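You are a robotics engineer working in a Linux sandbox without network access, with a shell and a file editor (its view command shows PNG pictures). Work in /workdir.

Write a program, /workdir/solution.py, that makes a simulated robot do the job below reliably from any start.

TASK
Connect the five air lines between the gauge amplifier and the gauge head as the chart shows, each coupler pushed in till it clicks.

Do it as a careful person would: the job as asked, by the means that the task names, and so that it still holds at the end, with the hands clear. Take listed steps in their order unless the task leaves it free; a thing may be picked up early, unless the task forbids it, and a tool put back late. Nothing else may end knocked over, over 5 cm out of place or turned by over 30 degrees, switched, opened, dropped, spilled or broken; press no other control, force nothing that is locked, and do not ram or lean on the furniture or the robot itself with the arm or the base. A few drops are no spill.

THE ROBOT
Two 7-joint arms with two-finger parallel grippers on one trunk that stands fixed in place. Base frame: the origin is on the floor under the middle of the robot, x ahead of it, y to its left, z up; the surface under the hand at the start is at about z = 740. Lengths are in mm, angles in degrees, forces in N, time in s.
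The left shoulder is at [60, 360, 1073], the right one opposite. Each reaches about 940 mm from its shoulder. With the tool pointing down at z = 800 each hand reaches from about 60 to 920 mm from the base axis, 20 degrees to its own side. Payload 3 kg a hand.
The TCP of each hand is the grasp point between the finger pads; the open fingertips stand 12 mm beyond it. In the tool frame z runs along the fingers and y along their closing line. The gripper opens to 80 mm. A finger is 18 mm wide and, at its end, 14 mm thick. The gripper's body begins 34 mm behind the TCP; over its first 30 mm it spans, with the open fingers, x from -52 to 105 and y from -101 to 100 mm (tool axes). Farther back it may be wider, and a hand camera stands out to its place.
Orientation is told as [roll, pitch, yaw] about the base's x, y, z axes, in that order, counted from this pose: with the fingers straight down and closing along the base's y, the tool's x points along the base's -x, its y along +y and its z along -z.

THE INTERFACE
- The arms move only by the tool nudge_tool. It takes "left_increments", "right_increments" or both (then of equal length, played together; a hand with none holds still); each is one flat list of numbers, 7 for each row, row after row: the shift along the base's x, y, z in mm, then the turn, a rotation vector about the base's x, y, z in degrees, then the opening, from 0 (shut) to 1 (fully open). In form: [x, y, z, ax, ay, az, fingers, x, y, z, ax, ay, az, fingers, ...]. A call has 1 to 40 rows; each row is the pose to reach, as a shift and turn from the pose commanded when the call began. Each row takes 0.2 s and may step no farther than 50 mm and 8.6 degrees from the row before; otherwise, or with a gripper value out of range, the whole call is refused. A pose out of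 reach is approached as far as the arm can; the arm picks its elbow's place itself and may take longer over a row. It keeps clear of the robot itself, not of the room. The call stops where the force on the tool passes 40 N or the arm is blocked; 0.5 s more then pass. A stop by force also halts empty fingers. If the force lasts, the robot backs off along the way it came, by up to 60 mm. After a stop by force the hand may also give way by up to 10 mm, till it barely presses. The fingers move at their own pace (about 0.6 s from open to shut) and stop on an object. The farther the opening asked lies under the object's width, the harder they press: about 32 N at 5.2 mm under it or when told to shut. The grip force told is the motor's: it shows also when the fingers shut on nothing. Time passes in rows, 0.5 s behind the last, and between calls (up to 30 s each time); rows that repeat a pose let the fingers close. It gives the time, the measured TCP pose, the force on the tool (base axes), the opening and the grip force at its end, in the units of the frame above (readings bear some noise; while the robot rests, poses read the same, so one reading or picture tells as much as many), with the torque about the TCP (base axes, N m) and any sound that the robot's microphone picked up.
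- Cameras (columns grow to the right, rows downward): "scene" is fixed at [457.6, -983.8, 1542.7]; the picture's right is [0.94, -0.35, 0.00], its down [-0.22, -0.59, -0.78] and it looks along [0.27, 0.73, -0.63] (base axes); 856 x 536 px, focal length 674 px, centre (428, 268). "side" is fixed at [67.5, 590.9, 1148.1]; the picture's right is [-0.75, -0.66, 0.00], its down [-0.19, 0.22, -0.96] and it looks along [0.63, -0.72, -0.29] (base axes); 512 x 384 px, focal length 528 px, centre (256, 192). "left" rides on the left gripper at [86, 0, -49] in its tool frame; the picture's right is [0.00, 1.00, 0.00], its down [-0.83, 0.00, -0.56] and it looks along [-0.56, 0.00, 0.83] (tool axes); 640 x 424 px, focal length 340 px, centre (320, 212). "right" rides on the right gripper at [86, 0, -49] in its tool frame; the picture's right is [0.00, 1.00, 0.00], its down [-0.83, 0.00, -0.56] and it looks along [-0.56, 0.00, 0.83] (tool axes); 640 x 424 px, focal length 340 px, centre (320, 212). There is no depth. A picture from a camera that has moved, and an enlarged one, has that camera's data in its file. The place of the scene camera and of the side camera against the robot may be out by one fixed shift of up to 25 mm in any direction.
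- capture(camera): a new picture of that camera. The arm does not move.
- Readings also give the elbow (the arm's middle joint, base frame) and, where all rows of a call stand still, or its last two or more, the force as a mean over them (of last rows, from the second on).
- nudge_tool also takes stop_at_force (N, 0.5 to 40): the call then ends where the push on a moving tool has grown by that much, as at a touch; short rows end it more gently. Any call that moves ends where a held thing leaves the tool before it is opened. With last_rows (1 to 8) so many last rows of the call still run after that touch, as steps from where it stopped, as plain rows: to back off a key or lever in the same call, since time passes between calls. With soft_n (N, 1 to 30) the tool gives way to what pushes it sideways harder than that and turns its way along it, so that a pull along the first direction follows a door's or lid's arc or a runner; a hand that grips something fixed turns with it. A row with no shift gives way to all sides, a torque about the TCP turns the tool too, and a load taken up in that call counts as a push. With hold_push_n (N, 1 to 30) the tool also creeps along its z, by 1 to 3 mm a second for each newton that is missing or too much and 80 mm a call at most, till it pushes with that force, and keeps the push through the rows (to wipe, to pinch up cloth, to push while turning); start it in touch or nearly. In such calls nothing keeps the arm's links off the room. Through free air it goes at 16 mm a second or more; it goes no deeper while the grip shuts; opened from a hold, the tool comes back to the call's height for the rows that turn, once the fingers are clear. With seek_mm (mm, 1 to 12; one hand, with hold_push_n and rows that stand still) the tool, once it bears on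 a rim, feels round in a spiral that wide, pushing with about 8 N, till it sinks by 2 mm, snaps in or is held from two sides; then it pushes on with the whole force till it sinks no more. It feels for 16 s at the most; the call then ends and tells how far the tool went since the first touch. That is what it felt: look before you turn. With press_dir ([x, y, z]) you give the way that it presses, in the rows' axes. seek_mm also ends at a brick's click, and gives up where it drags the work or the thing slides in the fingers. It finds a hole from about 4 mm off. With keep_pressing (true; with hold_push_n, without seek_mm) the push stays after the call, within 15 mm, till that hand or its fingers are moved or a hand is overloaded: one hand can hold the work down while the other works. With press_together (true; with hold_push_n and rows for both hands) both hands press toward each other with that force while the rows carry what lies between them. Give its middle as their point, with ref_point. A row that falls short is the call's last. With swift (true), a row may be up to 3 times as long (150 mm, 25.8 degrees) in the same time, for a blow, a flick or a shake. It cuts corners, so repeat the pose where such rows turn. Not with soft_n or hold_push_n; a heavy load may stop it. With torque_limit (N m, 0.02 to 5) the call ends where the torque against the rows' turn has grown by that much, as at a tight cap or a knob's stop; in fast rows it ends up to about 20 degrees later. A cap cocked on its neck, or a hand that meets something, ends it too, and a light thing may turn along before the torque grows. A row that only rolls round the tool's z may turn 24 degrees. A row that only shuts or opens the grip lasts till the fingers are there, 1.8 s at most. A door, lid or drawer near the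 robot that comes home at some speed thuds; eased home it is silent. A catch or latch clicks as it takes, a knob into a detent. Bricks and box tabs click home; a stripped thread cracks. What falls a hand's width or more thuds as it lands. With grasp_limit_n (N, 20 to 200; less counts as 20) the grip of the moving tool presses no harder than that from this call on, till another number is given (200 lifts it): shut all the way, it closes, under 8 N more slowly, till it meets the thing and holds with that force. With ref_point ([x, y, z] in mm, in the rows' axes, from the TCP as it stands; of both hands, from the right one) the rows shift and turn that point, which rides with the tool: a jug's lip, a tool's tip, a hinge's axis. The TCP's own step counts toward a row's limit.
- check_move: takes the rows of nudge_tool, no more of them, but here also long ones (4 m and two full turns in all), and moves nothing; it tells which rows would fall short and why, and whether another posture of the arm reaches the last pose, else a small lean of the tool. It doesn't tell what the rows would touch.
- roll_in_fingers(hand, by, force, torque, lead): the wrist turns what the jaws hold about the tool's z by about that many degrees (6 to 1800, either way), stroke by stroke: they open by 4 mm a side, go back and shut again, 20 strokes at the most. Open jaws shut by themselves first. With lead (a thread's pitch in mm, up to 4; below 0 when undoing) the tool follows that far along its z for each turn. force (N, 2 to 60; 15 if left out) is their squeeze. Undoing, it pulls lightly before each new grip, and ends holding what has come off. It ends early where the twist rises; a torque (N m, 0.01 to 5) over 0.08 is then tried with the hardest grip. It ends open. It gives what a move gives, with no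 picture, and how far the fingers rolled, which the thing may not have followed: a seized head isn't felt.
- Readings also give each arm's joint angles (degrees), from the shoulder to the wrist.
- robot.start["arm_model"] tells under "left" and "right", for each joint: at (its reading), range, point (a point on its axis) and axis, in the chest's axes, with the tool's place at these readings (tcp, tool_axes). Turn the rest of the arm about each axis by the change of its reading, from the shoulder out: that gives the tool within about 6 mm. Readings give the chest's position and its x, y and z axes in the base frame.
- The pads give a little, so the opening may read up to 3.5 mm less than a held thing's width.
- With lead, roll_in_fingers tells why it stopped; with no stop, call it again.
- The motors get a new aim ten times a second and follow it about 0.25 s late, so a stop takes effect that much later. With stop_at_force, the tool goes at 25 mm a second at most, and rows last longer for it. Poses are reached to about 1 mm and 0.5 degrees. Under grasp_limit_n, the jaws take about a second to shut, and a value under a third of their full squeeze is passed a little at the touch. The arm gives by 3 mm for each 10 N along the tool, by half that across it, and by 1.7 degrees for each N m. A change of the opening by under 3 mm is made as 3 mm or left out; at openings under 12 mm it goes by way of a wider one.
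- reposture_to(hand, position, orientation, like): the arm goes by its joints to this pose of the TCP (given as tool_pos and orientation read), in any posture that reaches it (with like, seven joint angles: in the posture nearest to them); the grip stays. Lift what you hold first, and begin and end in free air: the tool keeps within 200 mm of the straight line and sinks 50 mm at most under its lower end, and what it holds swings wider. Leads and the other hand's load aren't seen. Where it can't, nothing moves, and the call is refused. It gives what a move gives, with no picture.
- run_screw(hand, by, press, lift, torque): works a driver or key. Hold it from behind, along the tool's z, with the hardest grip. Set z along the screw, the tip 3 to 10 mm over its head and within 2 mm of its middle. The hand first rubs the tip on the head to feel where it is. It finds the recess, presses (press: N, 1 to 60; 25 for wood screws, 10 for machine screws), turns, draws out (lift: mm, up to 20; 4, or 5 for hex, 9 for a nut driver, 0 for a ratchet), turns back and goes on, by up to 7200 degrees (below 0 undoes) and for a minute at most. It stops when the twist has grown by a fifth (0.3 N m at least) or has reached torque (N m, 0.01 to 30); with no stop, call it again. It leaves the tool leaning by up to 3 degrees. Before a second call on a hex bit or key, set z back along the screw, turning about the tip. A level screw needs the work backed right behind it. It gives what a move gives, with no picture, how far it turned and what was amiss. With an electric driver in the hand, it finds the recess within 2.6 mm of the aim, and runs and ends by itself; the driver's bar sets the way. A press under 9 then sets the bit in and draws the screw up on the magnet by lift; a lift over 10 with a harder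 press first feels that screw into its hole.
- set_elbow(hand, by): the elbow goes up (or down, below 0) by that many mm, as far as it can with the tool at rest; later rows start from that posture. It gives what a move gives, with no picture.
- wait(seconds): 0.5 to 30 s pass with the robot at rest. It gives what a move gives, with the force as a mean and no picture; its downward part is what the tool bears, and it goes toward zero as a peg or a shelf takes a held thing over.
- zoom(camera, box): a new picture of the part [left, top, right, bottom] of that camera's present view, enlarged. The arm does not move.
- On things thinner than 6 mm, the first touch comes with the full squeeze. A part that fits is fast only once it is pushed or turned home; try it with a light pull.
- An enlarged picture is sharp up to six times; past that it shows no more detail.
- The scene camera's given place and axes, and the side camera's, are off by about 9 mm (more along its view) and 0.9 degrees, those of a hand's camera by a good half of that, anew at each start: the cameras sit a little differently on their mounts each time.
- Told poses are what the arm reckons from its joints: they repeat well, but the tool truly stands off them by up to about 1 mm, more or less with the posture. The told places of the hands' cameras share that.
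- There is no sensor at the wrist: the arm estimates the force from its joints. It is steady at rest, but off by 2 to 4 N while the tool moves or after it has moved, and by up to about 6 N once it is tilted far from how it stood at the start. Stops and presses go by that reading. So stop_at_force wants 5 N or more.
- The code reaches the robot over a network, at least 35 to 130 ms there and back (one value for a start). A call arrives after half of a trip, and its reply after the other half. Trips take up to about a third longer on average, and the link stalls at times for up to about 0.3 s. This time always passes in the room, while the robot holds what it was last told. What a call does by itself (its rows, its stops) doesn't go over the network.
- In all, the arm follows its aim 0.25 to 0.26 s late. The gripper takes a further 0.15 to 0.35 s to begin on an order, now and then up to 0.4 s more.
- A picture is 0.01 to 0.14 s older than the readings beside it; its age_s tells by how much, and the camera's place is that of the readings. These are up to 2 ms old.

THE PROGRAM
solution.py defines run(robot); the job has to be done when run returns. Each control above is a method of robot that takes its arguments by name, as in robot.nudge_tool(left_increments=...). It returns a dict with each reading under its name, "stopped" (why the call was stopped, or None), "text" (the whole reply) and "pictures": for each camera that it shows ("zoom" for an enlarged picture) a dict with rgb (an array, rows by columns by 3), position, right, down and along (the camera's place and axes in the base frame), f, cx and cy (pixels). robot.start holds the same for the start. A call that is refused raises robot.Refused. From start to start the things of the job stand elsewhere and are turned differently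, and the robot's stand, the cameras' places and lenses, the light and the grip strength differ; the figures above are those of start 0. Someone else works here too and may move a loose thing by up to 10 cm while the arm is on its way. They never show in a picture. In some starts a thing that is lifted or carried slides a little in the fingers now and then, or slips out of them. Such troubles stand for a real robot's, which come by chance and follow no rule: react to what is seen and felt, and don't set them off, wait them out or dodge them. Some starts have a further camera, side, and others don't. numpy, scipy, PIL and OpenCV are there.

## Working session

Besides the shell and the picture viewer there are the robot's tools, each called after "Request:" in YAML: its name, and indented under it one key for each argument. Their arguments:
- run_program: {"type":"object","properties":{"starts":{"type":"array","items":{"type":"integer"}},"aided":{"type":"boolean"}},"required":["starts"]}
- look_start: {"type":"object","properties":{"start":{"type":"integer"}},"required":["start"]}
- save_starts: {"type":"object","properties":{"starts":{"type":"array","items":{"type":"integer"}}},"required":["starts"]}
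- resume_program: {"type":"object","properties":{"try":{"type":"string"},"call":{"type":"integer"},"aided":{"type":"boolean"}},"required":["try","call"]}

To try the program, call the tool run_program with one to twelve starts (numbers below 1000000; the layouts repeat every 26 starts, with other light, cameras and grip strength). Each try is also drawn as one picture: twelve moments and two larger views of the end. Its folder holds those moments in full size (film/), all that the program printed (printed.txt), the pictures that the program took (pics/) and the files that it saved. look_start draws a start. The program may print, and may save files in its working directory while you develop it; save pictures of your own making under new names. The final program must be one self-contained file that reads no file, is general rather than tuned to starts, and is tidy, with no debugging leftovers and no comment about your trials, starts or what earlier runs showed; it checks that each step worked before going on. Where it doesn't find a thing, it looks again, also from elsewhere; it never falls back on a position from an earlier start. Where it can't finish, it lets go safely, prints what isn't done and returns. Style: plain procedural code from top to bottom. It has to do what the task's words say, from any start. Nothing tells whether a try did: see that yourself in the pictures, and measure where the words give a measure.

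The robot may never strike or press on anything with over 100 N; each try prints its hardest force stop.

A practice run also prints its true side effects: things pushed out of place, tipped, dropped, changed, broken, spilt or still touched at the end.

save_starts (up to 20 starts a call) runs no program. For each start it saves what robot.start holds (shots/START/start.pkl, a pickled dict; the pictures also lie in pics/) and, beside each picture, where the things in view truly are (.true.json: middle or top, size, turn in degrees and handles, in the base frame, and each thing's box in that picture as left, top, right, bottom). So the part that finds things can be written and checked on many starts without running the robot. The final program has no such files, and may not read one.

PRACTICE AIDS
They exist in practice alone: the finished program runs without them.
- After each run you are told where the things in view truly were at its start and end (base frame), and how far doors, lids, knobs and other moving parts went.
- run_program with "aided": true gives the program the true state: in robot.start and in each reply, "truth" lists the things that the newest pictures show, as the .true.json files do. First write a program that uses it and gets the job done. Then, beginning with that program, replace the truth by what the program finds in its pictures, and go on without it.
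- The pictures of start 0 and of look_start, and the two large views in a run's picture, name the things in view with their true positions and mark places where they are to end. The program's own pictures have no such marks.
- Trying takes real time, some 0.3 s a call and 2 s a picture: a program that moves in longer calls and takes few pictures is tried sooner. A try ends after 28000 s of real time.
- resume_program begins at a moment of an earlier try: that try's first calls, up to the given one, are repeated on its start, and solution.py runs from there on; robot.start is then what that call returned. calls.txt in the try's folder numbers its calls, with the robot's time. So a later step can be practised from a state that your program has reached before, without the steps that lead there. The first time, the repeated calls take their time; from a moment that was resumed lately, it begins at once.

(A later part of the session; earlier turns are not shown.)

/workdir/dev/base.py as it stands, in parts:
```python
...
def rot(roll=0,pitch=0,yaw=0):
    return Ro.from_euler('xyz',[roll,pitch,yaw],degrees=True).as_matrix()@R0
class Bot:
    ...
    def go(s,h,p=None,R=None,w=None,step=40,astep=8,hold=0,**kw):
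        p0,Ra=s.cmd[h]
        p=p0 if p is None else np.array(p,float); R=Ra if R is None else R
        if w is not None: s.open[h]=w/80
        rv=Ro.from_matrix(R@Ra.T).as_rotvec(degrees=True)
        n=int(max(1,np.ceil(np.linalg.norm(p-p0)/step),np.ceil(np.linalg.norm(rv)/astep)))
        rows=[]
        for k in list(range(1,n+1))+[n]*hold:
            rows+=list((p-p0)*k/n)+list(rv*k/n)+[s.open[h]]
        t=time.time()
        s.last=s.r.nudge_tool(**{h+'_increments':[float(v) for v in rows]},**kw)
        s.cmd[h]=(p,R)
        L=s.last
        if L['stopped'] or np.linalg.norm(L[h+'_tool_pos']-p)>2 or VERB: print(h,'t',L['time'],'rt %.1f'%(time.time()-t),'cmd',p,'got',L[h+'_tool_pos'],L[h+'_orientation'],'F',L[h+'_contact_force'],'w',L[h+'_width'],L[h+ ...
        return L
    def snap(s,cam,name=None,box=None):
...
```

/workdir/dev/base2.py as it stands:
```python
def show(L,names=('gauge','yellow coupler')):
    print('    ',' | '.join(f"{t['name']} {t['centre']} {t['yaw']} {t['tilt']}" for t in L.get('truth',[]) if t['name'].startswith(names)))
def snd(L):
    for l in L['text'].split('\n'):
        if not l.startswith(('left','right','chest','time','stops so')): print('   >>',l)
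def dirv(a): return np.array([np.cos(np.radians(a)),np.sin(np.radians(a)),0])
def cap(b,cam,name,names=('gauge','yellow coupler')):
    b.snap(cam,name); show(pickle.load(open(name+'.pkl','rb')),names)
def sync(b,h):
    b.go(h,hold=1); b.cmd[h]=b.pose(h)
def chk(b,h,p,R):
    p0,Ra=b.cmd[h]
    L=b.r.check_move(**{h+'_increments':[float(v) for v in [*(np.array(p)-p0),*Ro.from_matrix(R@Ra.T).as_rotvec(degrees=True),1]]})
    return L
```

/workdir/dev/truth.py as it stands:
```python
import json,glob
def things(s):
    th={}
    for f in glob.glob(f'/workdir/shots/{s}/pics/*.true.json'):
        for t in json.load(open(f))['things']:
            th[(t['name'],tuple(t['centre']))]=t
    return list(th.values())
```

Request:
resume_program:
  try: "004_start3"
  call: 13
  aided: true

```text
start 3: the program ran to its end; ended at 127 s after 109 calls; force stops 0; side effects: air yellow a is still touched; picture: runs/008_start3/film.png
truly, at the start (base frame, mm): blue air line middle [633.0, 52.0, 743.0]; blue coupler middle [636.0, 330.0, 747.0], turned 179.0 degrees; blue coupler middle [630.0, -226.0, 747.0], turned 179.0 degrees; red air line middle [468.0, 18.0, 743.0]; red coupler middle [467.0, 296.0, 747.0], turned -180.0 degrees; red coupler middle [468.0, -260.0, 747.0], turned -180.0 degrees; yellow air line middle [691.0, 111.0, 743.0]; yellow coupler middle [695.0, 389.0, 747.0], turned 179.0 degrees; yellow coupler middle [686.0, -167.0, 747.0], turned 179.0 degrees; green air line middle [515.0, 133.0, 743.0]; green coupler middle [518.0, 412.0, 747.0], turned 180.0 degrees; green coupler middle [514.0, -145.0, 747.0], turned 180.0 degrees; white air line middle [574.0, -16.0, 743.0]; white coupler middle [553.0, 261.0, 747.0], turned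 -176.0 degrees; white coupler middle [594.0, -294.0, 747.0], turned -176.0 degrees; gauge head middle [806.0, -82.0, 795.0], turned -86.0 degrees
truly, at the end (base frame, mm): blue air line middle [633.0, 52.0, 743.0]; blue coupler middle [636.0, 330.0, 747.0], turned 179.0 degrees; blue coupler middle [630.0, -226.0, 747.0], turned 179.0 degrees; red air line middle [468.0, 18.0, 743.0]; red coupler middle [467.0, 296.0, 747.0], turned -180.0 degrees; red coupler middle [468.0, -260.0, 747.0], turned -180.0 degrees; yellow air line middle [662.0, 9.0, 746.0]; yellow coupler middle [701.0, 184.0, 764.0], turned 96.0 degrees; yellow coupler middle [675.0, -237.0, 748.0], turned 161.0 degrees; green air line middle [515.0, 133.0, 743.0]; green coupler middle [518.0, 412.0, 747.0], turned 180.0 degrees; green coupler middle [514.0, -145.0, 747.0], turned 180.0 degrees; white air line middle [574.0, -16.0, 743.0]; white coupler middle [553.0, 261.0, 747.0], turned -176.0 degrees; white coupler middle [594.0, -294.0, 747.0], turned -176.0 degrees; gauge amplifier middle [807.0, 196.0, 820.0], turned -84.0 degrees
0.4 0.6 -1.0 F -1 -0 1 | 2: q 1.7 0.3 -0.3 F -1 0 1 | 4: q 2.4 0.4 -0.4 F -5 1 2 | 6: q 3.1 0.4 -0.3 F -8 2 3
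(1.5, 0, 0, 0) 0: q -0.8 2.3 -0.6 F -0 0 -0 | 2: q 1.4 0.8 -0.3 F -2 -2 -1 | 4: q 2.5 0.7 -0.3 F -3 -2 -0 | 6: q 3.3 0.6 -0.5 F -6 -1 1
(-1.5, 0, 0, 0) 0: q -0.7 -0.5 -0.4 F -1 -0 0 | 2: q 1.6 0.5 -0.6 F -2 2 1 | 4: q 2.5 0.6 -0.4 F -4 2 2 | 6: q 4.7 0.6 -0.4 F -5 3 2
(2.5, 0, 0, 0) 0: q -0.5 3.2 -0.6 F -1 -1 1 | 2: q 1.1 1.0 -0.6 F -2 -3 1 | 4: q 2.4 0.9 -0.6 F -4 -3 1 | 6: q 3.6 0.9 -0.6 F -8 -2 2
(-2.5, 0, 0, 0) 0: q -0.4 -1.8 -0.7 F -1 -0 -0 | 2: q 0.8 -1.0 -0.9 F -6 2 1 | 4: q 3.1 0.2 -0.7 F -5 3 2 | 6: q 4.9 0.3 -0.8 F -6 4 2
(3.5, 0, 0, 0) 0: q -0.6 4.0 -1.2 F -1 -1 0 | 2: q 0.7 2.3 -1.0 F -4 -2 0 | 4: q 2.6 1.2 -0.8 F -4 -4 0 | 6: q 3.7 1.1 -0.6 F -7 -4 1
(-3.5, 0, 0, 0) 0: q -0.6 -3.2 -1.5 F -4 -0 -0 | 2: q -0.7 -3.1 -1.5 F -8 1 1 | 4: q -0.7 -3.2 -1.5 F -15 3 3 | 6: q -0.6 -3.3 -1.5 F -22 3 5
(0, 1.5, 0, 0) 0: q 0.2 0.4 0.8 F -0 0 0 | 2: q 2.1 0.6 0.8 F -2 2 -0 | 4: q 3.2 0.6 0.7 F -5 2 1 | 6: q 5.1 0.6 0.6 F -5 2 2
(0, -1.5, 0, 0) 0: q 0.1 0.5 -2.4 F -1 1 -0 | 2: q 0.0 0.4 -2.3 F -8 3 2 | 4: q 0.1 0.3 -2.2 F -15 5 4 | 6: q 4.9 0.7 -1.8 F -5 3 2
(0, 2.5, 0, 0) 0: q -0.1 0.1 1.6 F -1 -1 0 | 2: q 1.0 -0.0 0.4 F -4 -0 -1 | 4: q 3.0 0.5 -0.0 F -4 0 -1 | 6: q 4.2 0.4 0.0 F -6 0 -2
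(0, -2.5, 0, 0) 0: q 0.2 0.6 -3.1 F 0 -1 1 | 2: q 0.4 0.3 -2.9 F -6 1 3 | 4: q 0.4 0.2 -2.9 F -11 1 4 | 6: q 4.6 0.6 -2.6 F -5 2 3
(0, 3.5, 0, 0) 0: q 0.1 0.6 2.4 F -1 0 -0 | 2: q 0.1 0.3 2.3 F -7 1 1 | 4: q 0.1 0.3 2.2 F -13 3 2 | 6: q 0.1 0.3 1.8 F -19 2 3
(0, -3.5, 0, 0) 0: q 0.7 0.6 -4.0 F 0 -0 1 | 2: q 2.8 0.6 -3.8 F -1 1 2 | 4: q 4.0 0.6 -3.7 F -4 1 2 | 6: q 4.3 0.6 -3.7 F -9 3 4
(5, 0, 0, 0) 0: q 0.2 4.9 -1.1 F -1 1 -1 | 2: q 0.2 4.9 -1.1 F -9 1 2 | 4: q 0.2 4.9 -1.3 F -16 3 4 | 6: q 0.3 4.9 -1.3 F -20 3 3
(0, 0, 6, 0) 0: q 0.6 0.9 -0.7 F -1 0 0 | 2: q 1.4 0.3 -1.9 F -4 1 -1 | 4: q 3.7 0.8 -2.3 F -4 1 -1 | 6: q 3.9 0.9 -2.3 F -9 3 1
(0, 0, 0, -6) 0: q 0.9 0.9 -0.6 F 0 1 1 | 2: q 2.5 0.8 -0.7 F -2 1 1 | 4: q 3.8 0.6 -0.7 F -4 2 2 | 6: q 4.2 0.5 -0.6 F -9 3 3
(0, 0, 12, 0) 0: q 1.5 0.1 -0.4 F -1 -0 1 | 2: q 2.7 0.8 -1.2 F -3 1 2 | 4: q 2.9 0.9 -1.1 F -7 1 3 | 6: q 3.2 1.0 -1.2 F -13 3 5
(0, 0, 0, -12) 0: q 1.3 0.4 -0.7 F -0 -0 -0 | 2: q 2.8 0.8 -0.6 F -2 2 1 | 4: q 2.9 0.8 -0.6 F -7 2 2 | 6: q 3.2 0.6 -0.7 F -14 4 3
     yellow coupler [701.0, 184.0, 764.0] 96.0 101 | yellow coupler [675.0, -237.0, 748.0] 161.0 90 | gauge amplifier [807.0, 196.0, 820.0] -84.0 0
```

```bash
cd /workdir; cat > dev/e7.py <<'E'
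def run(robot):
    b=Bot(robot)
    for h,c,a,port,pa in (('left',[695,389,753.5],89,[732.4,187.3,768],6.2),('right',[630,-226,753.5],-91,[721.85,-89.96,768],4.1)):
        P=np.array(port)+[0,0,6]; n=dirv(pa)
        if h=='right':
            g=np.array(c)-8*dirv(a)
            b.go(h,g+[0,0,60],rot(0,0,a),w=32); b.go(h,g,step=15); b.go(h,g,w=0,hold=4); b.go(h,g+[0,0,80],step=20)
            b.go(h,P-n*70+[0,0,60],rot(0,0,pa),step=20,astep=6); b.go(h,P-n*45,step=20)
        b.open[h]=0; b.cmd[h]=(b.cmd[h][0],b.cmd[h][1])
        for d in (36,33,30,27,24,21,18,16,14,13,12,11,10,9,20,22,23,24,25,26,27,28,29,30,31):
            L=b.go(h,P-n*d,rot(0,0,pa),hold=2); F=np.array(L[h+'_contact_force'])
            print(d,'at %.1f F %.1f Fz %.1f'%((P-L[h+'_tool_pos'])@n,F@n,F[2]),L['stopped'] or '', 'SNAP' if 'heard' in L['text'] else '',end=' | ')
            if d in (16,12,9,31): cap(b,h,h[0]+str(d),('gauge','yellow coupler' if h=='left' else 'blue coupler'))
        b.go(h,w=28,hold=4); b.go(h,P-n*30+[0,0,70],step=20); cap(b,h,h[0]+'e')
        b.go(h,[560,330 if h=='left' else -330,1000],rot(),w=80)
E
(echo VERB=0; cat dev/base.py dev/base2.py dev/rg.py dev/e7.py) | sed 's/>2 or VERB/>20 or VERB/' > solution.py
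```

```text
(no output)
```

Request:
resume_program:
  try: "004_start3"
  call: 13
  aided: true

```text
start 3: the program ran to its end; ended at 95 s after 72 calls; force stops 0; side effects: none; picture: runs/009_start3/film.png
truly, at the start (base frame, mm): blue air line middle [633.0, 52.0, 743.0]; blue coupler middle [636.0, 330.0, 747.0], turned 179.0 degrees; blue coupler middle [630.0, -226.0, 747.0], turned 179.0 degrees; red air line middle [468.0, 18.0, 743.0]; red coupler middle [467.0, 296.0, 747.0], turned -180.0 degrees; red coupler middle [468.0, -260.0, 747.0], turned -180.0 degrees; yellow air line middle [691.0, 111.0, 743.0]; yellow coupler middle [695.0, 389.0, 747.0], turned 179.0 degrees; yellow coupler middle [686.0, -167.0, 747.0], turned 179.0 degrees; green air line middle [515.0, 133.0, 743.0]; green coupler middle [518.0, 412.0, 747.0], turned 180.0 degrees; green coupler middle [514.0, -145.0, 747.0], turned 180.0 degrees; white air line middle [574.0, -16.0, 743.0]; white coupler middle [553.0, 261.0, 747.0], turned -176.0 degrees; white coupler middle [594.0, -294.0, 747.0], turned -176.0 degrees; gauge head middle [806.0, -82.0, 795.0], turned -86.0 degrees
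truly, at the end (base frame, mm): blue air line middle [611.0, 61.0, 748.0]; blue coupler middle [636.0, 318.0, 748.0], turned 179.0 degrees; blue coupler middle [703.0, -94.0, 769.0], turned -86.0 degrees; red air line middle [468.0, 18.0, 743.0]; red coupler middle [467.0, 296.0, 747.0], turned -180.0 degrees; red coupler middle [468.0, -260.0, 747.0], turned -180.0 degrees; yellow air line middle [656.0, 16.0, 746.0]; yellow coupler middle [697.0, 220.0, 748.0], turned 101.0 degrees; yellow coupler middle [675.0, -237.0, 748.0], turned 161.0 degrees; green air line middle [515.0, 133.0, 743.0]; green coupler middle [518.0, 412.0, 747.0], turned 180.0 degrees; green coupler middle [514.0, -145.0, 747.0], turned 180.0 degrees; white air line middle [573.0, -16.0, 743.0]; white coupler middle [553.0, 261.0, 747.0], turned -176.0 degrees; white coupler middle [594.0, -294.0, 747.0], turned -176.0 degrees; gauge amplifier middle [807.0, 196.0, 820.0], turned -84.0 degrees
-23.0 Fz 7.0   | 12 at 20.7 F -25.6 Fz 7.9   |      yellow coupler [720.0, 187.0, 768.0] 96.0 90 | yellow coupler [675.0, -236.0, 748.0] 161.0 90 | gauge amplifier [807.0, 196.0, 820.0] -84.0 0
11 at 20.6 F -28.2 Fz 8.7   | 10 at 19.4 F -28.7 Fz 7.8   | 9 at 18.8 F -28.8 Fz 6.8   |      yellow coupler [721.0, 186.0, 768.0] 96.0 90 | yellow coupler [675.0, -236.0, 748.0] 161.0 90 | gauge amplifier [807.0, 196.0, 820.0] -84.0 0
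20 at 19.0 F 4.3 Fz -3.4   | 22 at 19.0 F 11.5 Fz -5.3   | 23 at 19.1 F 11.4 Fz -5.3   | 24 at 19.5 F 14.5 Fz -6.0   | 25 at 20.4 F 15.6 Fz -6.4   | 26 at 21.6 F 15.6 Fz -6.6   | 27 at 22.5 F 15.9 Fz -6.5   | 28 at 26.3 F 5.6 Fz -4.2   | 29 at 28.7 F 2.2 Fz -3.0  SNAP | 30 at 30.3 F 0.3 Fz -2.9   | 31 at 31.5 F 0.6 Fz 0.1   |      yellow coupler [708.0, 185.0, 768.0] 96.0 90 | yellow coupler [675.0, -237.0, 748.0] 161.0 90 | gauge amplifier [807.0, 196.0, 820.0] -84.0 0
     yellow coupler [697.0, 220.0, 748.0] 101.0 90 | yellow coupler [675.0, -237.0, 748.0] 161.0 90 | gauge amplifier [807.0, 196.0, 820.0] -84.0 0
36 at 36.0 F -0.4 Fz -0.4   | 33 at 33.0 F -0.4 Fz -0.7   | 30 at 30.6 F -2.9 Fz -1.1   | 27 at 28.8 F -6.0 Fz 0.1   | 24 at 26.6 F -6.4 Fz -0.1   | 21 at 25.3 F -12.5 Fz 1.8   | 18 at 23.9 F -18.7 Fz 4.8   | 16 at 21.3 F -17.4 Fz 4.4   |      blue coupler [636.0, 318.0, 748.0] 179.0 90 | blue coupler [708.0, -89.0, 768.0] -86.0 90 | gauge head [806.0, -82.0, 795.0] -86.0 0
14 at 19.5 F -18.6 Fz 4.2  SNAP | 13 at 18.8 F -19.4 Fz 4.7   | 12 at 18.8 F -21.4 Fz 5.4   |      blue coupler [636.0, 318.0, 748.0] 179.0 90 | blue coupler [710.0, -89.0, 768.0] -86.0 90 | gauge head [807.0, -82.0, 795.0] -86.0 0
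11 at 16.0 F -16.8 Fz 2.9   | 10 at 16.0 F -18.1 Fz 3.5   | 9 at 14.4 F -18.1 Fz 3.4   |      blue coupler [636.0, 318.0, 748.0] 179.0 90 | blue coupler [714.0, -89.0, 768.0] -86.0 90 | gauge head [811.0, -82.0, 795.0] -86.0 0
20 at 16.0 F 12.8 Fz -4.7   | 22 at 17.3 F 13.0 Fz -4.1   | 23 at 17.8 F 15.2 Fz -3.3   | 24 at 18.3 F 14.8 Fz -3.5   | 25 at 19.4 F 15.4 Fz -3.7   | 26 at 20.5 F 14.8 Fz -3.4   | 27 at 21.5 F 15.8 Fz -3.6   | 28 at 23.3 F 14.6 Fz -2.3   | 29 at 23.7 F 15.8 Fz -2.6   | 30 at 23.7 F 16.2 Fz -1.3   | 31 at 25.8 F 14.5 Fz -2.0   |      blue coupler [636.0, 318.0, 748.0] 179.0 90 | blue coupler [703.0, -93.0, 769.0] -86.0 88 | gauge head [801.0, -84.0, 795.0] -84.0 0
     yellow coupler [697.0, 220.0, 748.0] 101.0 90 | yellow coupler [675.0, -237.0, 748.0] 161.0 90 | gauge head [801.0, -84.0, 795.0] -84.0 0
```

```bash
cd /workdir; cat > dev/e8.py <<'E'
def run(robot):
    b=Bot(robot)
    T={}
    for h,y in (('left',200),('right',-250)):
        b.go(h,[560,y,1060],rot(0,5,0),step=48)
        for t in robot.capture(camera=h)['truth']: T[t['name'],tuple(t['centre'])]=t
    for t in robot.capture(camera='scene')['truth']: T[t['name'],tuple(t['centre'])]=t
    T=list(T.values())
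    b.go('left',[500,400,1050],rot(),step=48); b.go('right',[500,-400,1050],rot(),step=48)
    C=[t for t in T if t['name'].endswith('coupler') and t['centre'][2]<749]
    used=None
    for h,name,off,k in (('left','gauge amplifier',75.1,1),('right','gauge head',84.5,4)):
        s=1 if h=='left' else -1
        B=[t for t in T if t['name']==name]
        if not B: print('no',name); continue
        B=B[0]; pa=B['yaw']+90; n=dirv(pa); t=dirv(pa+90)
        P=np.r_[B['centre'][:2],774]-off*n+t*(44*(2-k)-.8)
        cs=[c for c in C if s*(c['centre'][1]+60)>0 and c['name']!=used and abs(abs(c['yaw'])-180)<20 and c['centre'][0]<P[0]-100]
        c=max(cs,key=lambda c:c['centre'][0]); used=c['name']
        a=c['yaw']-180*np.sign(c['yaw'])+90*s
        g=np.r_[c['centre'][:2],754]-8*dirv(a); pit=-8
        R=rot(0,pit,a); b.go(h,g+[0,0,60],R,w=28); b.go(h,g,step=15); b.go(h,g,w=0,hold=4); b.go(h,g+[0,0,80],step=30)
        P[2]=774.5; R=rot(0,pit,pa)
        b.go(h,P-n*70+[0,0,50],R,step=30,astep=8); b.go(h,P-n*40,step=20)
        print(name[6:9],end=' '); stop=False
        for d in (31,27,23,20,18,16,14,12,10,8):
            L=b.go(h,P-n*d,hold=2); F=np.array(L[h+'_contact_force'])
            print('%.0f/%.0f%s'%((P-L[h+'_tool_pos'])@n,-F@n,'*' if 'heard' in L['text'] else ''),end=' ')
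            if 'heard' in L['text'] or L['stopped']: break
        b.go(h,np.array(L[h+'_tool_pos']),hold=1); b.go(h,w=26,hold=4); b.go(h,P-n*50+[0,0,90],step=30)
        for t in robot.capture(camera=h)['truth']:
            if t['name']==name: print('moved',np.array(t['centre'])-B['centre'],t['yaw']-B['yaw'],end='')
        print()
        b.go(h,[500,400*s,1050],rot(),w=80,step=48)
E
(echo VERB=0; cat dev/base.py dev/base2.py dev/rg.py dev/e8.py) | sed 's/>2 or VERB/>20 or VERB/' > solution.py
python3 - <<'E'
import sys; sys.path.insert(0,'dev')
from truth import things
import numpy as np
for s in range(26):
    o=[]
    for t in sorted(things(s),key=lambda t:t['name']):
        if t['name'].startswith('gauge'):
            a=np.radians(t['yaw']+90); n=np.array([np.cos(a),np.sin(a)]); tt=np.array([-n[1],n[0]])
            F=np.array(t['centre'][:2])-n*(75 if 'amp' in t['name'] else 84.5)
            o.append('%s face %4.0f %4.0f yaw %3.0f  L:%4.0f..%4.0f R:%4.0f..%4.0f'%(t['name'][6:9],*F,t['yaw']+90,*[np.linalg.norm(F+k*tt-[60,y]) for y in (360,-360) for k in (88,-88)]))
    print(s,' | '.join(o))
E
```

```text
0 amp face  778  -33 yaw  11  L: 766.. 878 R: 814.. 773
1 hea face  714 -138 yaw  -7  L: 781.. 870 R: 733.. 657
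2 hea face  719 -273 yaw  -8  L: 866.. 968 R: 694.. 647
3 hea face  722  -88 yaw   4  L: 748.. 856 R: 748.. 693
4 hea face  719 -138 yaw  -8  L: 787.. 873 R: 739.. 661
5 amp face  781   80 yaw   1  L: 745.. 811 R: 892.. 804
6 amp face  751   27 yaw   8  L: 722.. 819 R: 827.. 764
7 amp face  727   99 yaw  -3  L: 694.. 749 R: 866.. 759
8 hea face  709 -184 yaw  -2  L: 795.. 903 R: 703.. 651
9 hea face  788 -176 yaw   0  L: 854.. 958 R: 777.. 734
10 
11 amp face  754  128 yaw   0  L: 709.. 764 R: 902.. 801
12 hea face  729 -137 yaw   2  L: 781.. 891 R: 735.. 685
13 
14 amp face  742   99 yaw  17  L: 680.. 788 R: 852.. 801
15 hea face  740 -135 yaw   0  L: 793.. 896 R: 749.. 694
16 hea face  783 -177 yaw  -4  L: 856.. 951 R: 777.. 723
17 hea face  732 -139 yaw   0  L: 788.. 893 R: 740.. 686
18 amp face  789   79 yaw  16  L: 731.. 837 R: 878.. 833
19 hea face  704 -234 yaw  -1  L: 820.. 936 R: 680.. 643
20 hea face  702  -74 yaw   1  L: 728.. 829 R: 741.. 673
21 hea face  782  -82 yaw   0  L: 805.. 896 R: 810.. 747
22 amp face  775  127 yaw   2  L: 727.. 786 R: 915.. 822
23 hea face  757 -174 yaw   1  L: 826.. 935 R: 747.. 705
24 hea face  726  -92 yaw   1  L: 757.. 859 R: 753.. 691
25 
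```

Request:
run_program:
  starts: [1,2,9,17,27,28,29,35]
  aided: true

```text
start 1: the program ran to its end; ended at 38 s after 28 calls; force stops 0; side effects: none; picture: runs/010_start1/film.png
truly, at the start (base frame, mm): blue air line middle [552.0, 86.0, 743.0]; blue coupler middle [550.0, 364.0, 747.0], turned -180.0 degrees; blue coupler middle [554.0, -192.0, 748.0], turned -178.0 degrees; red air line middle [477.0, 66.0, 743.0]; red coupler middle [475.0, 344.0, 747.0], turned -179.0 degrees; red coupler middle [479.0, -212.0, 747.0], turned -179.0 degrees; yellow air line middle [630.0, 92.0, 744.0]; yellow coupler middle [621.0, 369.0, 747.0], turned -178.0 degrees; yellow coupler middle [644.0, -183.0, 747.0], turned 179.0 degrees; green air line middle [626.0, 105.0, 743.0]; green coupler middle [667.0, 377.0, 747.0], turned 173.0 degrees; green coupler middle [600.0, -161.0, 747.0], turned -165.0 degrees; white air line middle [560.0, -59.0, 743.0]; white coupler middle [595.0, 217.0, 747.0], turned 173.0 degrees; white coupler middle [527.0, -335.0, 747.0], turned 173.0 degrees; gauge head middle [798.0, -148.0, 795.0], turned -97.0 degrees
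truly, at the end (base frame, mm): blue air line middle [551.0, 86.0, 743.0]; blue coupler middle [550.0, 364.0, 747.0], turned -180.0 degrees; blue coupler middle [554.0, -192.0, 748.0], turned -178.0 degrees; red air line middle [477.0, 66.0, 743.0]; red coupler middle [475.0, 344.0, 747.0], turned -179.0 degrees; red coupler middle [479.0, -212.0, 747.0], turned -179.0 degrees; yellow air line middle [628.0, 93.0, 744.0]; yellow coupler middle [621.0, 370.0, 747.0], turned -180.0 degrees; yellow coupler middle [644.0, -183.0, 747.0], turned 179.0 degrees; green air line middle [626.0, 105.0, 743.0]; green coupler middle [667.0, 377.0, 747.0], turned 173.0 degrees; green coupler middle [600.0, -161.0, 747.0], turned -165.0 degrees; white air line middle [574.0, -54.0, 746.0]; white coupler middle [710.0, 151.0, 767.0], turned 106.0 degrees; white coupler middle [528.0, -324.0, 748.0], turned 172.0 degrees
amp 31/-0 29/5 29/16 27/20 27/25 26/30 25/29 23/29 15/16 14/16 moved [12.  1.  0.] -2.0
no gauge head

start 2: the program ran to its end; ended at 31 s after 24 calls; force stops 0; side effects: none; picture: runs/010_start2/film.png
truly, at the start (base frame, mm): blue air line middle [630.0, -138.0, 743.0]; blue coupler middle [638.0, 139.0, 747.0], turned 178.0 degrees; blue coupler middle [655.0, -411.0, 747.0], turned -165.0 degrees; red air line middle [595.0, -286.0, 743.0]; red coupler middle [606.0, -10.0, 747.0], turned 176.0 degrees; red coupler middle [581.0, -558.0, 747.0], turned -170.0 degrees; yellow air line middle [686.0, -128.0, 743.0]; yellow coupler middle [694.0, 150.0, 747.0], turned 178.0 degrees; yellow coupler middle [677.0, -406.0, 747.0], turned 178.0 degrees; green air line middle [557.0, -225.0, 745.0]; green coupler middle [510.0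, 49.0, 747.0], turned -168.0 degrees; green coupler middle [621.0, -495.0, 747.0], turned -163.0 degrees; white air line middle [557.0, -200.0, 743.0]; white coupler middle [584.0, 73.0, 747.0], turned -180.0 degrees; white coupler middle [533.0, -472.0, 747.0], turned -180.0 degrees; gauge head middle [803.0, -285.0, 795.0], turned -98.0 degrees
truly, at the end (base frame, mm): blue air line middle [630.0, -138.0, 743.0]; blue coupler middle [638.0, 139.0, 747.0], turned 178.0 degrees; blue coupler middle [655.0, -411.0, 747.0], turned -165.0 degrees; red air line middle [593.0, -254.0, 747.0]; red coupler middle [595.0, -10.0, 748.0], turned -172.0 degrees; red coupler middle [695.0, -359.0, 768.0], turned -98.0 degrees; yellow air line middle [686.0, -128.0, 743.0]; yellow coupler middle [694.0, 150.0, 747.0], turned 178.0 degrees; yellow coupler middle [677.0, -406.0, 747.0], turned 178.0 degrees; green air line middle [557.0, -225.0, 744.0]; green coupler middle [510.0, 49.0, 747.0], turned -168.0 degrees; green coupler middle [621.0, -495.0, 747.0], turned -163.0 degrees; white air line middle [557.0, -200.0, 743.0]; white coupler middle [584.0, 73.0, 747.0], turned -180.0 degrees; white coupler middle [533.0, -472.0, 747.0], turned -180.0 degrees; gauge head middle [803.0, -285.0, 795.0], turned -98.0 degrees
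no gauge amplifier
hea 32/-0 29/6 26/8 25/14 23/14 21/14* moved [0. 0. 0.] 0.0

start 9: the program ran to its end; ended at 36 s after 25 calls; force stops 0; side effects: none; picture: runs/010_start9/film.png
truly, at the start (base frame, mm): blue air line middle [682.0, -58.0, 743.0]; blue coupler middle [687.0, 218.0, 747.0], turned -179.0 degrees; blue coupler middle [671.0, -333.0, 747.0], turned 179.0 degrees; red air line middle [675.0, 23.0, 744.0]; red coupler middle [650.0, 298.0, 747.0], turned -173.0 degrees; red coupler middle [694.0, -253.0, 747.0], turned 177.0 degrees; yellow air line middle [740.0, 29.0, 743.0]; yellow coupler middle [736.0, 306.0, 747.0], turned -179.0 degrees; yellow coupler middle [743.0, -249.0, 747.0], turned -179.0 degrees; green air line middle [555.0, 26.0, 743.0]; green coupler middle [527.0, 303.0, 747.0], turned -174.0 degrees; green coupler middle [584.0, -250.0, 747.0], turned -174.0 degrees; white air line middle [627.0, -79.0, 743.0]; white coupler middle [639.0, 199.0, 747.0], turned -178.0 degrees; white coupler middle [604.0, -356.0, 747.0], turned 175.0 degrees; gauge head middle [872.0, -176.0, 795.0], turned -90.0 degrees
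truly, at the end (base frame, mm): blue air line middle [682.0, -57.0, 743.0]; blue coupler middle [687.0, 218.0, 747.0], turned -179.0 degrees; blue coupler middle [671.0, -333.0, 747.0], turned 179.0 degrees; red air line middle [659.0, -26.0, 747.0]; red coupler middle [752.0, 129.0, 767.0], turned 102.0 degrees; red coupler middle [694.0, -264.0, 748.0], turned 166.0 degrees; yellow air line middle [740.0, 29.0, 743.0]; yellow coupler middle [736.0, 306.0, 747.0], turned -179.0 degrees; yellow coupler middle [743.0, -249.0, 747.0], turned -179.0 degrees; green air line middle [555.0, 26.0, 743.0]; green coupler middle [527.0, 303.0, 747.0], turned -174.0 degrees; green coupler middle [584.0, -250.0, 747.0], turned -174.0 degrees; white air line middle [626.0, -79.0, 743.0]; white coupler middle [639.0, 199.0, 747.0], turned -178.0 degrees; white coupler middle [604.0, -356.0, 747.0], turned 175.0 degrees
amp 31/4 29/8 26/12 25/16 24/21 23/23 20/19* moved [0. 0. 0.] 0.0
no gauge head

start 17: the program ran to its end; ended at 40 s after 28 calls; force stops 0; side effects: none; picture: runs/010_start17/film.png
truly, at the start (base frame, mm): blue air line middle [695.0, -111.0, 743.0]; blue coupler middle [694.0, 167.0, 747.0], turned -180.0 degrees; blue coupler middle [695.0, -389.0, 747.0], turned -180.0 degrees; red air line middle [536.0, -118.0, 743.0]; red coupler middle [468.0, 152.0, 747.0], turned -166.0 degrees; red coupler middle [605.0, -387.0, 747.0], turned -166.0 degrees; yellow air line middle [708.0, 104.0, 743.0]; yellow coupler middle [708.0, 382.0, 747.0], turned 180.0 degrees; yellow coupler middle [707.0, -174.0, 747.0], turned 180.0 degrees; green air line middle [567.0, -16.0, 743.0]; green coupler middle [512.0, 257.0, 747.0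], turned -168.0 degrees; green coupler middle [624.0, -288.0, 747.0], turned -167.0 degrees; white air line middle [595.0, 74.0, 743.0]; white coupler middle [599.0, 352.0, 747.0], turned 180.0 degrees; white coupler middle [568.0, -202.0, 751.0], turned 165.0 degrees; gauge head middle [817.0, -139.0, 795.0], turned -90.0 degrees
truly, at the end (base frame, mm): blue air line middle [695.0, -111.0, 743.0]; blue coupler middle [694.0, 167.0, 747.0], turned -180.0 degrees; blue coupler middle [695.0, -389.0, 747.0], turned -180.0 degrees; red air line middle [536.0, -118.0, 743.0]; red coupler middle [468.0, 152.0, 747.0], turned -166.0 degrees; red coupler middle [605.0, -387.0, 747.0], turned -166.0 degrees; yellow air line middle [708.0, 104.0, 743.0]; yellow coupler middle [708.0, 382.0, 747.0], turned 180.0 degrees; yellow coupler middle [707.0, -174.0, 747.0], turned 180.0 degrees; green air line middle [564.0, -16.0, 743.0]; green coupler middle [512.0, 257.0, 747.0], turned -168.0 degrees; green coupler middle [624.0, -288.0, 747.0], turned -167.0 degrees; white air line middle [591.0, 38.0, 746.0]; white coupler middle [745.0, 169.0, 767.0], turned 91.0 degrees; white coupler middle [578.0, -218.0, 748.0], turned 177.0 degrees
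amp 31/2 29/9 26/14 25/19 25/24 23/27 21/27 19/27 17/26 16/28 moved [5. 0. 0.] -1.0
no gauge head

start 27: the program ran to its end; ended at 38 s after 28 calls; force stops 0; side effects: none; picture: runs/010_start27/film.png
truly, at the start (base frame, mm): blue air line middle [552.0, 86.0, 743.0]; blue coupler middle [550.0, 364.0, 747.0], turned -180.0 degrees; blue coupler middle [554.0, -192.0, 748.0], turned -178.0 degrees; red air line middle [477.0, 66.0, 743.0]; red coupler middle [475.0, 344.0, 747.0], turned -180.0 degrees; red coupler middle [479.0, -212.0, 747.0], turned -180.0 degrees; yellow air line middle [630.0, 92.0, 744.0]; yellow coupler middle [621.0, 368.0, 747.0], turned -178.0 degrees; yellow coupler middle [644.0, -183.0, 747.0], turned 179.0 degrees; green air line middle [626.0, 105.0, 743.0]; green coupler middle [667.0, 376.0, 747.0], turned 173.0 degrees; green coupler middle [600.0, -161.0, 747.0], turned -165.0 degrees; white air line middle [560.0, -59.0, 743.0]; white coupler middle [595.0, 217.0, 747.0], turned 173.0 degrees; white coupler middle [527.0, -335.0, 747.0], turned 173.0 degrees; gauge head middle [798.0, -148.0, 795.0], turned -97.0 degrees
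truly, at the end (base frame, mm): blue air line middle [551.0, 86.0, 743.0]; blue coupler middle [550.0, 364.0, 747.0], turned -180.0 degrees; blue coupler middle [554.0, -192.0, 748.0], turned -178.0 degrees; red air line middle [477.0, 66.0, 743.0]; red coupler middle [475.0, 344.0, 747.0], turned -180.0 degrees; red coupler middle [479.0, -212.0, 747.0], turned -180.0 degrees; yellow air line middle [628.0, 93.0, 744.0]; yellow coupler middle [621.0, 369.0, 747.0], turned -180.0 degrees; yellow coupler middle [644.0, -183.0, 747.0], turned 179.0 degrees; green air line middle [626.0, 105.0, 743.0]; green coupler middle [667.0, 376.0, 747.0], turned 173.0 degrees; green coupler middle [600.0, -161.0, 747.0], turned -165.0 degrees; white air line middle [569.0, -54.0, 745.0]; white coupler middle [700.0, 149.0, 766.0], turned 106.0 degrees; white coupler middle [528.0, -324.0, 748.0], turned 172.0 degrees
amp 31/1 28/5 28/13 27/19 27/21 25/24 24/26 22/27 20/27 18/27 moved [5. 1. 0.] -1.0
no gauge head

start 28: the program ran to its end; ended at 63 s after 45 calls; force stops 0; side effects: none; picture: runs/010_start28/film.png
truly, at the start (base frame, mm): blue air line middle [630.0, -138.0, 743.0]; blue coupler middle [638.0, 139.0, 747.0], turned 178.0 degrees; blue coupler middle [655.0, -411.0, 747.0], turned -165.0 degrees; red air line middle [595.0, -286.0, 743.0]; red coupler middle [606.0, -10.0, 747.0], turned 176.0 degrees; red coupler middle [581.0, -558.0, 747.0], turned -170.0 degrees; yellow air line middle [686.0, -128.0, 743.0]; yellow coupler middle [695.0, 150.0, 747.0], turned 178.0 degrees; yellow coupler middle [677.0, -406.0, 747.0], turned 178.0 degrees; green air line middle [557.0, -225.0, 745.0]; green coupler middle [510.0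, 49.0, 747.0], turned -168.0 degrees; green coupler middle [620.0, -495.0, 747.0], turned -163.0 degrees; white air line middle [557.0, -200.0, 743.0]; white coupler middle [584.0, 73.0, 747.0], turned -180.0 degrees; white coupler middle [533.0, -472.0, 747.0], turned -180.0 degrees; gauge head middle [803.0, -285.0, 795.0], turned -98.0 degrees
truly, at the end (base frame, mm): blue air line middle [631.0, -161.0, 748.0]; blue coupler middle [746.0, 30.0, 767.0], turned 99.0 degrees; blue coupler middle [654.0, -424.0, 748.0], turned -179.0 degrees; red air line middle [575.0, -263.0, 746.0]; red coupler middle [603.0, -20.0, 748.0], turned 175.0 degrees; red coupler middle [694.0, -359.0, 767.0], turned -98.0 degrees; yellow air line middle [686.0, -128.0, 743.0]; yellow coupler middle [695.0, 150.0, 747.0], turned 178.0 degrees; yellow coupler middle [677.0, -406.0, 747.0], turned 178.0 degrees; green air line middle [556.0, -225.0, 744.0]; green coupler middle [510.0, 49.0, 747.0], turned -168.0 degrees; green coupler middle [620.0, -495.0, 747.0], turned -163.0 degrees; white air line middle [553.0, -201.0, 743.0]; white coupler middle [584.0, 73.0, 747.0], turned -180.0 degrees; white coupler middle [532.0, -473.0, 748.0], turned -171.0 degrees; gauge head middle [803.0, -285.0, 795.0], turned -98.0 degrees
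amp 31/1 29/7 26/9 25/15 24/20 24/23 24/27 21/26 19/27 17/27 moved [ 5. -1.  0.] -1.0
hea 31/1 29/7 26/10 24/18 24/21 21/16* moved [0. 0. 0.] 0.0

start 29: the program ran to its end; ended at 58 s after 40 calls; force stops 0; side effects: none; picture: runs/010_start29/film.png
truly, at the start (base frame, mm): blue air line middle [633.0, 52.0, 743.0]; blue coupler middle [636.0, 330.0, 747.0], turned 179.0 degrees; blue coupler middle [630.0, -226.0, 747.0], turned 179.0 degrees; red air line middle [468.0, 18.0, 743.0]; red coupler middle [467.0, 296.0, 747.0], turned -180.0 degrees; red coupler middle [468.0, -260.0, 747.0], turned -180.0 degrees; yellow air line middle [691.0, 111.0, 743.0]; yellow coupler middle [695.0, 389.0, 747.0], turned 179.0 degrees; yellow coupler middle [686.0, -167.0, 747.0], turned 179.0 degrees; green air line middle [515.0, 133.0, 743.0]; green coupler middle [518.0, 412.0, 747.0], turned 180.0 degrees; green coupler middle [514.0, -145.0, 747.0], turned 180.0 degrees; white air line middle [574.0, -16.0, 743.0]; white coupler middle [553.0, 261.0, 747.0], turned -176.0 degrees; white coupler middle [594.0, -294.0, 747.0], turned -176.0 degrees; gauge head middle [806.0, -82.0, 795.0], turned -86.0 degrees
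truly, at the end (base frame, mm): blue air line middle [633.0, 52.0, 743.0]; blue coupler middle [636.0, 330.0, 747.0], turned 179.0 degrees; blue coupler middle [630.0, -226.0, 747.0], turned 179.0 degrees; red air line middle [468.0, 18.0, 743.0]; red coupler middle [467.0, 296.0, 747.0], turned -180.0 degrees; red coupler middle [468.0, -260.0, 747.0], turned -180.0 degrees; yellow air line middle [691.0, 111.0, 743.0]; yellow coupler middle [695.0, 389.0, 747.0], turned 179.0 degrees; yellow coupler middle [686.0, -167.0, 747.0], turned 179.0 degrees; green air line middle [566.0, 16.0, 747.0]; green coupler middle [518.0, 285.0, 748.0], turned -177.0 degrees; green coupler middle [714.0, -177.0, 768.0], turned -86.0 degrees; white air line middle [602.0, 14.0, 746.0]; white coupler middle [714.0, 230.0, 768.0], turned 96.0 degrees; white coupler middle [592.0, -260.0, 748.0], turned -176.0 degrees
amp 31/3 29/8 26/13 24/19 22/16* moved [0. 0. 0.] 0.0
hea 31/-0 29/4 26/11 25/17 24/21 21/18* moved [0. 0. 0.] 0.0

start 35: the program ran to its end; ended at 33 s after 25 calls; force stops 0; side effects: none; picture: runs/010_start35/film.png
truly, at the start (base frame, mm): blue air line middle [682.0, -57.0, 743.0]; blue coupler middle [687.0, 218.0, 747.0], turned -179.0 degrees; blue coupler middle [671.0, -332.0, 747.0], turned 179.0 degrees; red air line middle [675.0, 23.0, 744.0]; red coupler middle [650.0, 298.0, 747.0], turned -173.0 degrees; red coupler middle [694.0, -252.0, 747.0], turned 177.0 degrees; yellow air line middle [740.0, 29.0, 743.0]; yellow coupler middle [736.0, 307.0, 747.0], turned -179.0 degrees; yellow coupler middle [743.0, -249.0, 747.0], turned -179.0 degrees; green air line middle [555.0, 27.0, 743.0]; green coupler middle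 [527.0, 303.0, 747.0], turned -174.0 degrees; green coupler middle [585.0, -250.0, 747.0], turned -174.0 degrees; white air line middle [627.0, -79.0, 743.0]; white coupler middle [639.0, 199.0, 747.0], turned -178.0 degrees; white coupler middle [604.0, -356.0, 747.0], turned 175.0 degrees; gauge amplifier middle [846.0, 104.0, 820.0], turned -78.0 degrees
truly, at the end (base frame, mm): blue air line middle [682.0, -57.0, 743.0]; blue coupler middle [687.0, 218.0, 747.0], turned -179.0 degrees; blue coupler middle [671.0, -332.0, 747.0], turned 179.0 degrees; red air line middle [660.0, -27.0, 747.0]; red coupler middle [752.0, 129.0, 768.0], turned 102.0 degrees; red coupler middle [694.0, -265.0, 748.0], turned 166.0 degrees; yellow air line middle [740.0, 29.0, 743.0]; yellow coupler middle [736.0, 307.0, 747.0], turned -179.0 degrees; yellow coupler middle [743.0, -249.0, 747.0], turned -179.0 degrees; green air line middle [555.0, 27.0, 743.0]; green coupler middle [527.0, 303.0, 747.0], turned -174.0 degrees; green coupler middle [585.0, -250.0, 747.0], turned -174.0 degrees; white air line middle [627.0, -79.0, 743.0]; white coupler middle [639.0, 199.0, 747.0], turned -178.0 degrees; white coupler middle [604.0, -356.0, 747.0], turned 175.0 degrees
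amp 31/2 29/7 26/9 25/16 24/20 22/17 20/19* moved [0. 0. 0.] 0.0
no gauge head
```

```bash
cd /workdir; head -14 runs/010_start1/calls.txt | tail -5; cat > dev/e9.py <<'E'
def run(robot):
    b=Bot(robot); h='left'; b.open[h]=0
    sync(b,h)
    p,R=b.cmd[h]; pa=b.last[h+'_orientation'][2]; n=dirv(pa); t=dirv(pa+90); A=np.array([n,t,[0,0,1]])
    P=p+40*n; F0=np.array(b.last[h+'_contact_force']); print(pa,F0)
    c=np.array([-34.,0,0])
    for k in range(18):
        L=b.go(h,P+c@A,hold=2); F=A@(np.array(L[h+'_contact_force'])-F0)
        print(c.round(1),(A@(L[h+'_tool_pos']-P)).round(1),F.round(1),np.round(A@L[h+'_wrist_torque'],2),L[h+'_orientation'],'*' if 'heard' in L['text'] else '')
        if 'heard' in L['text']: break
        c+=[1.5,0.15*F[1],0.2*F[2]]
    cap(b,h,'e',('gauge','white'))
    b.snap('scene','s')
E
(echo VERB=0; cat dev/base.py dev/base2.py dev/rg.py dev/e9.py) | sed 's/>2 or VERB/>20 or VERB/' > solution.py
```

```text
10 13.7 s nudge_tool
11 15.7 s nudge_tool
12 18.1 s nudge_tool
13 19.3 s nudge_tool
14 20.5 s nudge_tool
```

Request:
resume_program:
  try: "010_start1"
  call: 13
  aided: true

```text
start 1: the program crashed; ended at 42 s after 20 calls; force stops 0; side effects: air white a is still touched; picture: runs/011_start1/film.png
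truly, at the start (base frame, mm): blue air line middle [552.0, 86.0, 743.0]; blue coupler middle [550.0, 364.0, 747.0], turned -180.0 degrees; blue coupler middle [554.0, -192.0, 748.0], turned -178.0 degrees; red air line middle [477.0, 66.0, 743.0]; red coupler middle [475.0, 344.0, 747.0], turned -179.0 degrees; red coupler middle [479.0, -212.0, 747.0], turned -179.0 degrees; yellow air line middle [630.0, 92.0, 744.0]; yellow coupler middle [621.0, 369.0, 747.0], turned -178.0 degrees; yellow coupler middle [644.0, -183.0, 747.0], turned 179.0 degrees; green air line middle [626.0, 105.0, 743.0]; green coupler middle [667.0, 377.0, 747.0], turned 173.0 degrees; green coupler middle [600.0, -161.0, 747.0], turned -165.0 degrees; white air line middle [560.0, -59.0, 743.0]; white coupler middle [595.0, 217.0, 747.0], turned 173.0 degrees; white coupler middle [527.0, -335.0, 747.0], turned 173.0 degrees; gauge head middle [798.0, -148.0, 795.0], turned -97.0 degrees
truly, at the end (base frame, mm): blue air line middle [551.0, 86.0, 743.0]; blue coupler middle [550.0, 364.0, 747.0], turned -180.0 degrees; blue coupler middle [554.0, -192.0, 748.0], turned -178.0 degrees; red air line middle [477.0, 66.0, 743.0]; red coupler middle [475.0, 344.0, 747.0], turned -179.0 degrees; red coupler middle [479.0, -212.0, 747.0], turned -179.0 degrees; yellow air line middle [628.0, 93.0, 744.0]; yellow coupler middle [621.0, 370.0, 747.0], turned -180.0 degrees; yellow coupler middle [644.0, -183.0, 747.0], turned 179.0 degrees; green air line middle [626.0, 105.0, 743.0]; green coupler middle [667.0, 377.0, 747.0], turned 173.0 degrees; green coupler middle [600.0, -161.0, 747.0], turned -165.0 degrees; white air line middle [574.0, -54.0, 745.0]; white coupler middle [709.0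, 155.0, 766.0], turned 105.0 degrees; white coupler middle [528.0, -324.0, 748.0], turned 172.0 degrees; gauge amplifier middle [809.0, 134.0, 820.0], turned -77.0 degrees

[-28.   -0.1   0.3] [-30.9  -0.1   0.5] [-8.3  1.8  2.5] [-0.08 -0.06 -0.01] [0.1, -7.7, 16.1] 
[-26.5   0.2   0.8] [-30.8  -0.1   0.5] [-9.6  0.7  2.7] [-0.11 -0.02 -0.03] [0.1, -7.6, 16.0] 
[-25.    0.3   1.4] [-30.5  -0.3   0.3] [-11.6   1.7   0.7] [-0.03  0.03  0.1 ] [0.2, -7.4, 16.1] 
[-23.5   0.5   1.5] [-29.5  -0.2   0.3] [-13.7   0.4   0.7] [-0.13  0.07  0.05] [0.2, -7.3, 16.0] 
[-22.    0.6   1.7] [-27.9  -0.4   0.8] [-14.3   1.    1. ] [-0.19  0.04  0.01] [0.1, -7.3, 16.0] 
[-20.5   0.8   1.9] [-27.6  -0.3   0.9] [-16.5   1.1   1.9] [-0.2   0.11  0.04] [0.1, -7.2, 16.0] 
[-19.    0.9   2.2] [-27.6  -0.3   0.9] [-19.7   1.6   2.6] [-0.21  0.12  0.05] [0.2, -7.1, 16.0] 
[-17.5   1.2   2.8] [-27.5  -0.3   1. ] [-24.6   3.    2.7] [-0.16  0.2   0.11] [0.3, -6.9, 15.9] 
[-16.    1.6   3.3] [-26.2   0.5   0.8] [-26.1   3.7   3.7] [-0.23  0.1   0.05] [0.4, -7.0, 15.9] 
[-14.5   2.2   4. ] [-24.6   1.3   0.8] [-23.9   3.5   0.9] [-0.23  0.21  0.06] [0.4, -6.9, 15.8] 
[-13.    2.7   4.2] [-23.5   2.    1. ] [-23.5   3.7   1.3] [-0.2   0.32  0.08] [0.4, -6.9, 15.8] 
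[-11.5   3.2   4.5] [-20.6   3.3   1.2] [-23.6   4.4   1.1] [-0.2   0.13  0.06] [0.4, -6.9, 15.8] 
[-10.    3.9   4.7] [-20.1   3.5   1.3] [-26.2   4.5   1.3] [-0.18  0.1   0.05] [0.4, -6.8, 15.8] 
[-8.5  4.6  5. ] [-14.8   4.7   1.5] [-13.9   2.7  -1.7] [-0.27  0.12 -0.12] [0.3, -7.1, 15.7] 
Traceback (most recent call last):
  File "solution.py", line 91, in run
    cap(b,h,'e',('gauge','white'))
    ~~~^^^^^^^^^^^^^^^^^^^^^^^^^^^
  File "solution.py", line 45, in cap
    b.snap(cam,name); show(pickle.load(open(name+'.pkl','rb')),names)
                      ~~~~^^^^^^^^^^^^^^^^^^^^^^^^^^^^^^^^^^^^^^^^^^^
  File "solution.py", line 39, in show
    print('    ',' | '.join(f"{t['name']} {t['centre']} {t['yaw']} {t['tilt']}" for t in L.get('truth',[]) if t['name'].startswith(names)))
                 ~~~~~~~~~~^^^^^^^^^^^^^^^^^^^^^^^^^^^^^^^^^^^^^^^^^^^^^^^^^^^^^^^^^^^^^^^^^^^^^^^^^^^^^^^^^^^^^^^^^^^^^^^^^^^^^^^^^^^^^^^
  File "solution.py", line 39, in <genexpr>
    print('    ',' | '.join(f"{t['name']} {t['centre']} {t['yaw']} {t['tilt']}" for t in L.get('truth',[]) if t['name'].startswith(names)))
                                                         ~^^^^^^^
KeyError: 'yaw'
```

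```bash
cd /workdir; sed -i "s/names=('gauge','yellow coupler')/names=('gauge','yellow coupler')/; s/if t\['name'\].startswith(names)/if t['name'].startswith(names) and 'yaw' in t/" dev/base2.py
cat > dev/e9.py <<'E'
def look_from(T,R,dist):
    a=np.radians(34.2); d=R@np.array([-np.sin(a),0,np.cos(a)])
    return T-dist*d-R@np.array([86,0,-49.])
def zoom_at(b,cam,X,name,half=50):
    p=b.snap(cam,name+'f'); v=np.stack([p['right'],p['down'],p['along']])@(X-p['position']); u=p['f']*v[:2]/v[2]+[p['cx'],p['cy']]
    b.snap(cam,name,[int(u[0]-half*1.5),int(u[1]-half),int(u[0]+half*1.5),int(u[1]+half)])
def run(robot):
    b=Bot(robot); h='left'; b.open[h]=0
    sync(b,h)
    p,R=b.cmd[h]; pa=b.last[h+'_orientation'][2]; n=dirv(pa); t=dirv(pa+90); A=np.array([n,t,[0,0,1]])
    P=p+40*n; F0=np.array(b.last[h+'_contact_force']); print(pa,F0,P)
    Rr=rot(0,-28,75); b.go('right',look_from(P-[0,0,6]-8*n,Rr,330),Rr,w=80,step=48)
    zoom_at(b,'right',P-[0,0,6]-20*n,'z0',36)
    cap(b,h,'e0',('gauge','white'))
    c=np.array([-32.,0,0])
    for k in range(10):
        L=b.go(h,P+c@A,hold=2); F=A@(np.array(L[h+'_contact_force'])-F0)
        print(c.round(1),(A@(L[h+'_tool_pos']-P)).round(1),F.round(1),end=''); show(L,('gauge','white'))
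        if k in(2,5,9): zoom_at(b,'right',P-[0,0,6]-20*n,'z%d'%k,36)
        if 'heard' in L['text']: break
        c+=[1.5,0.15*F[1],0.2*F[2]]
E
(echo VERB=0; cat dev/base.py dev/base2.py dev/rg.py dev/e9.py) | sed 's/>2 or VERB/>20 or VERB/' > solution.py
```

```text
(no output)
```

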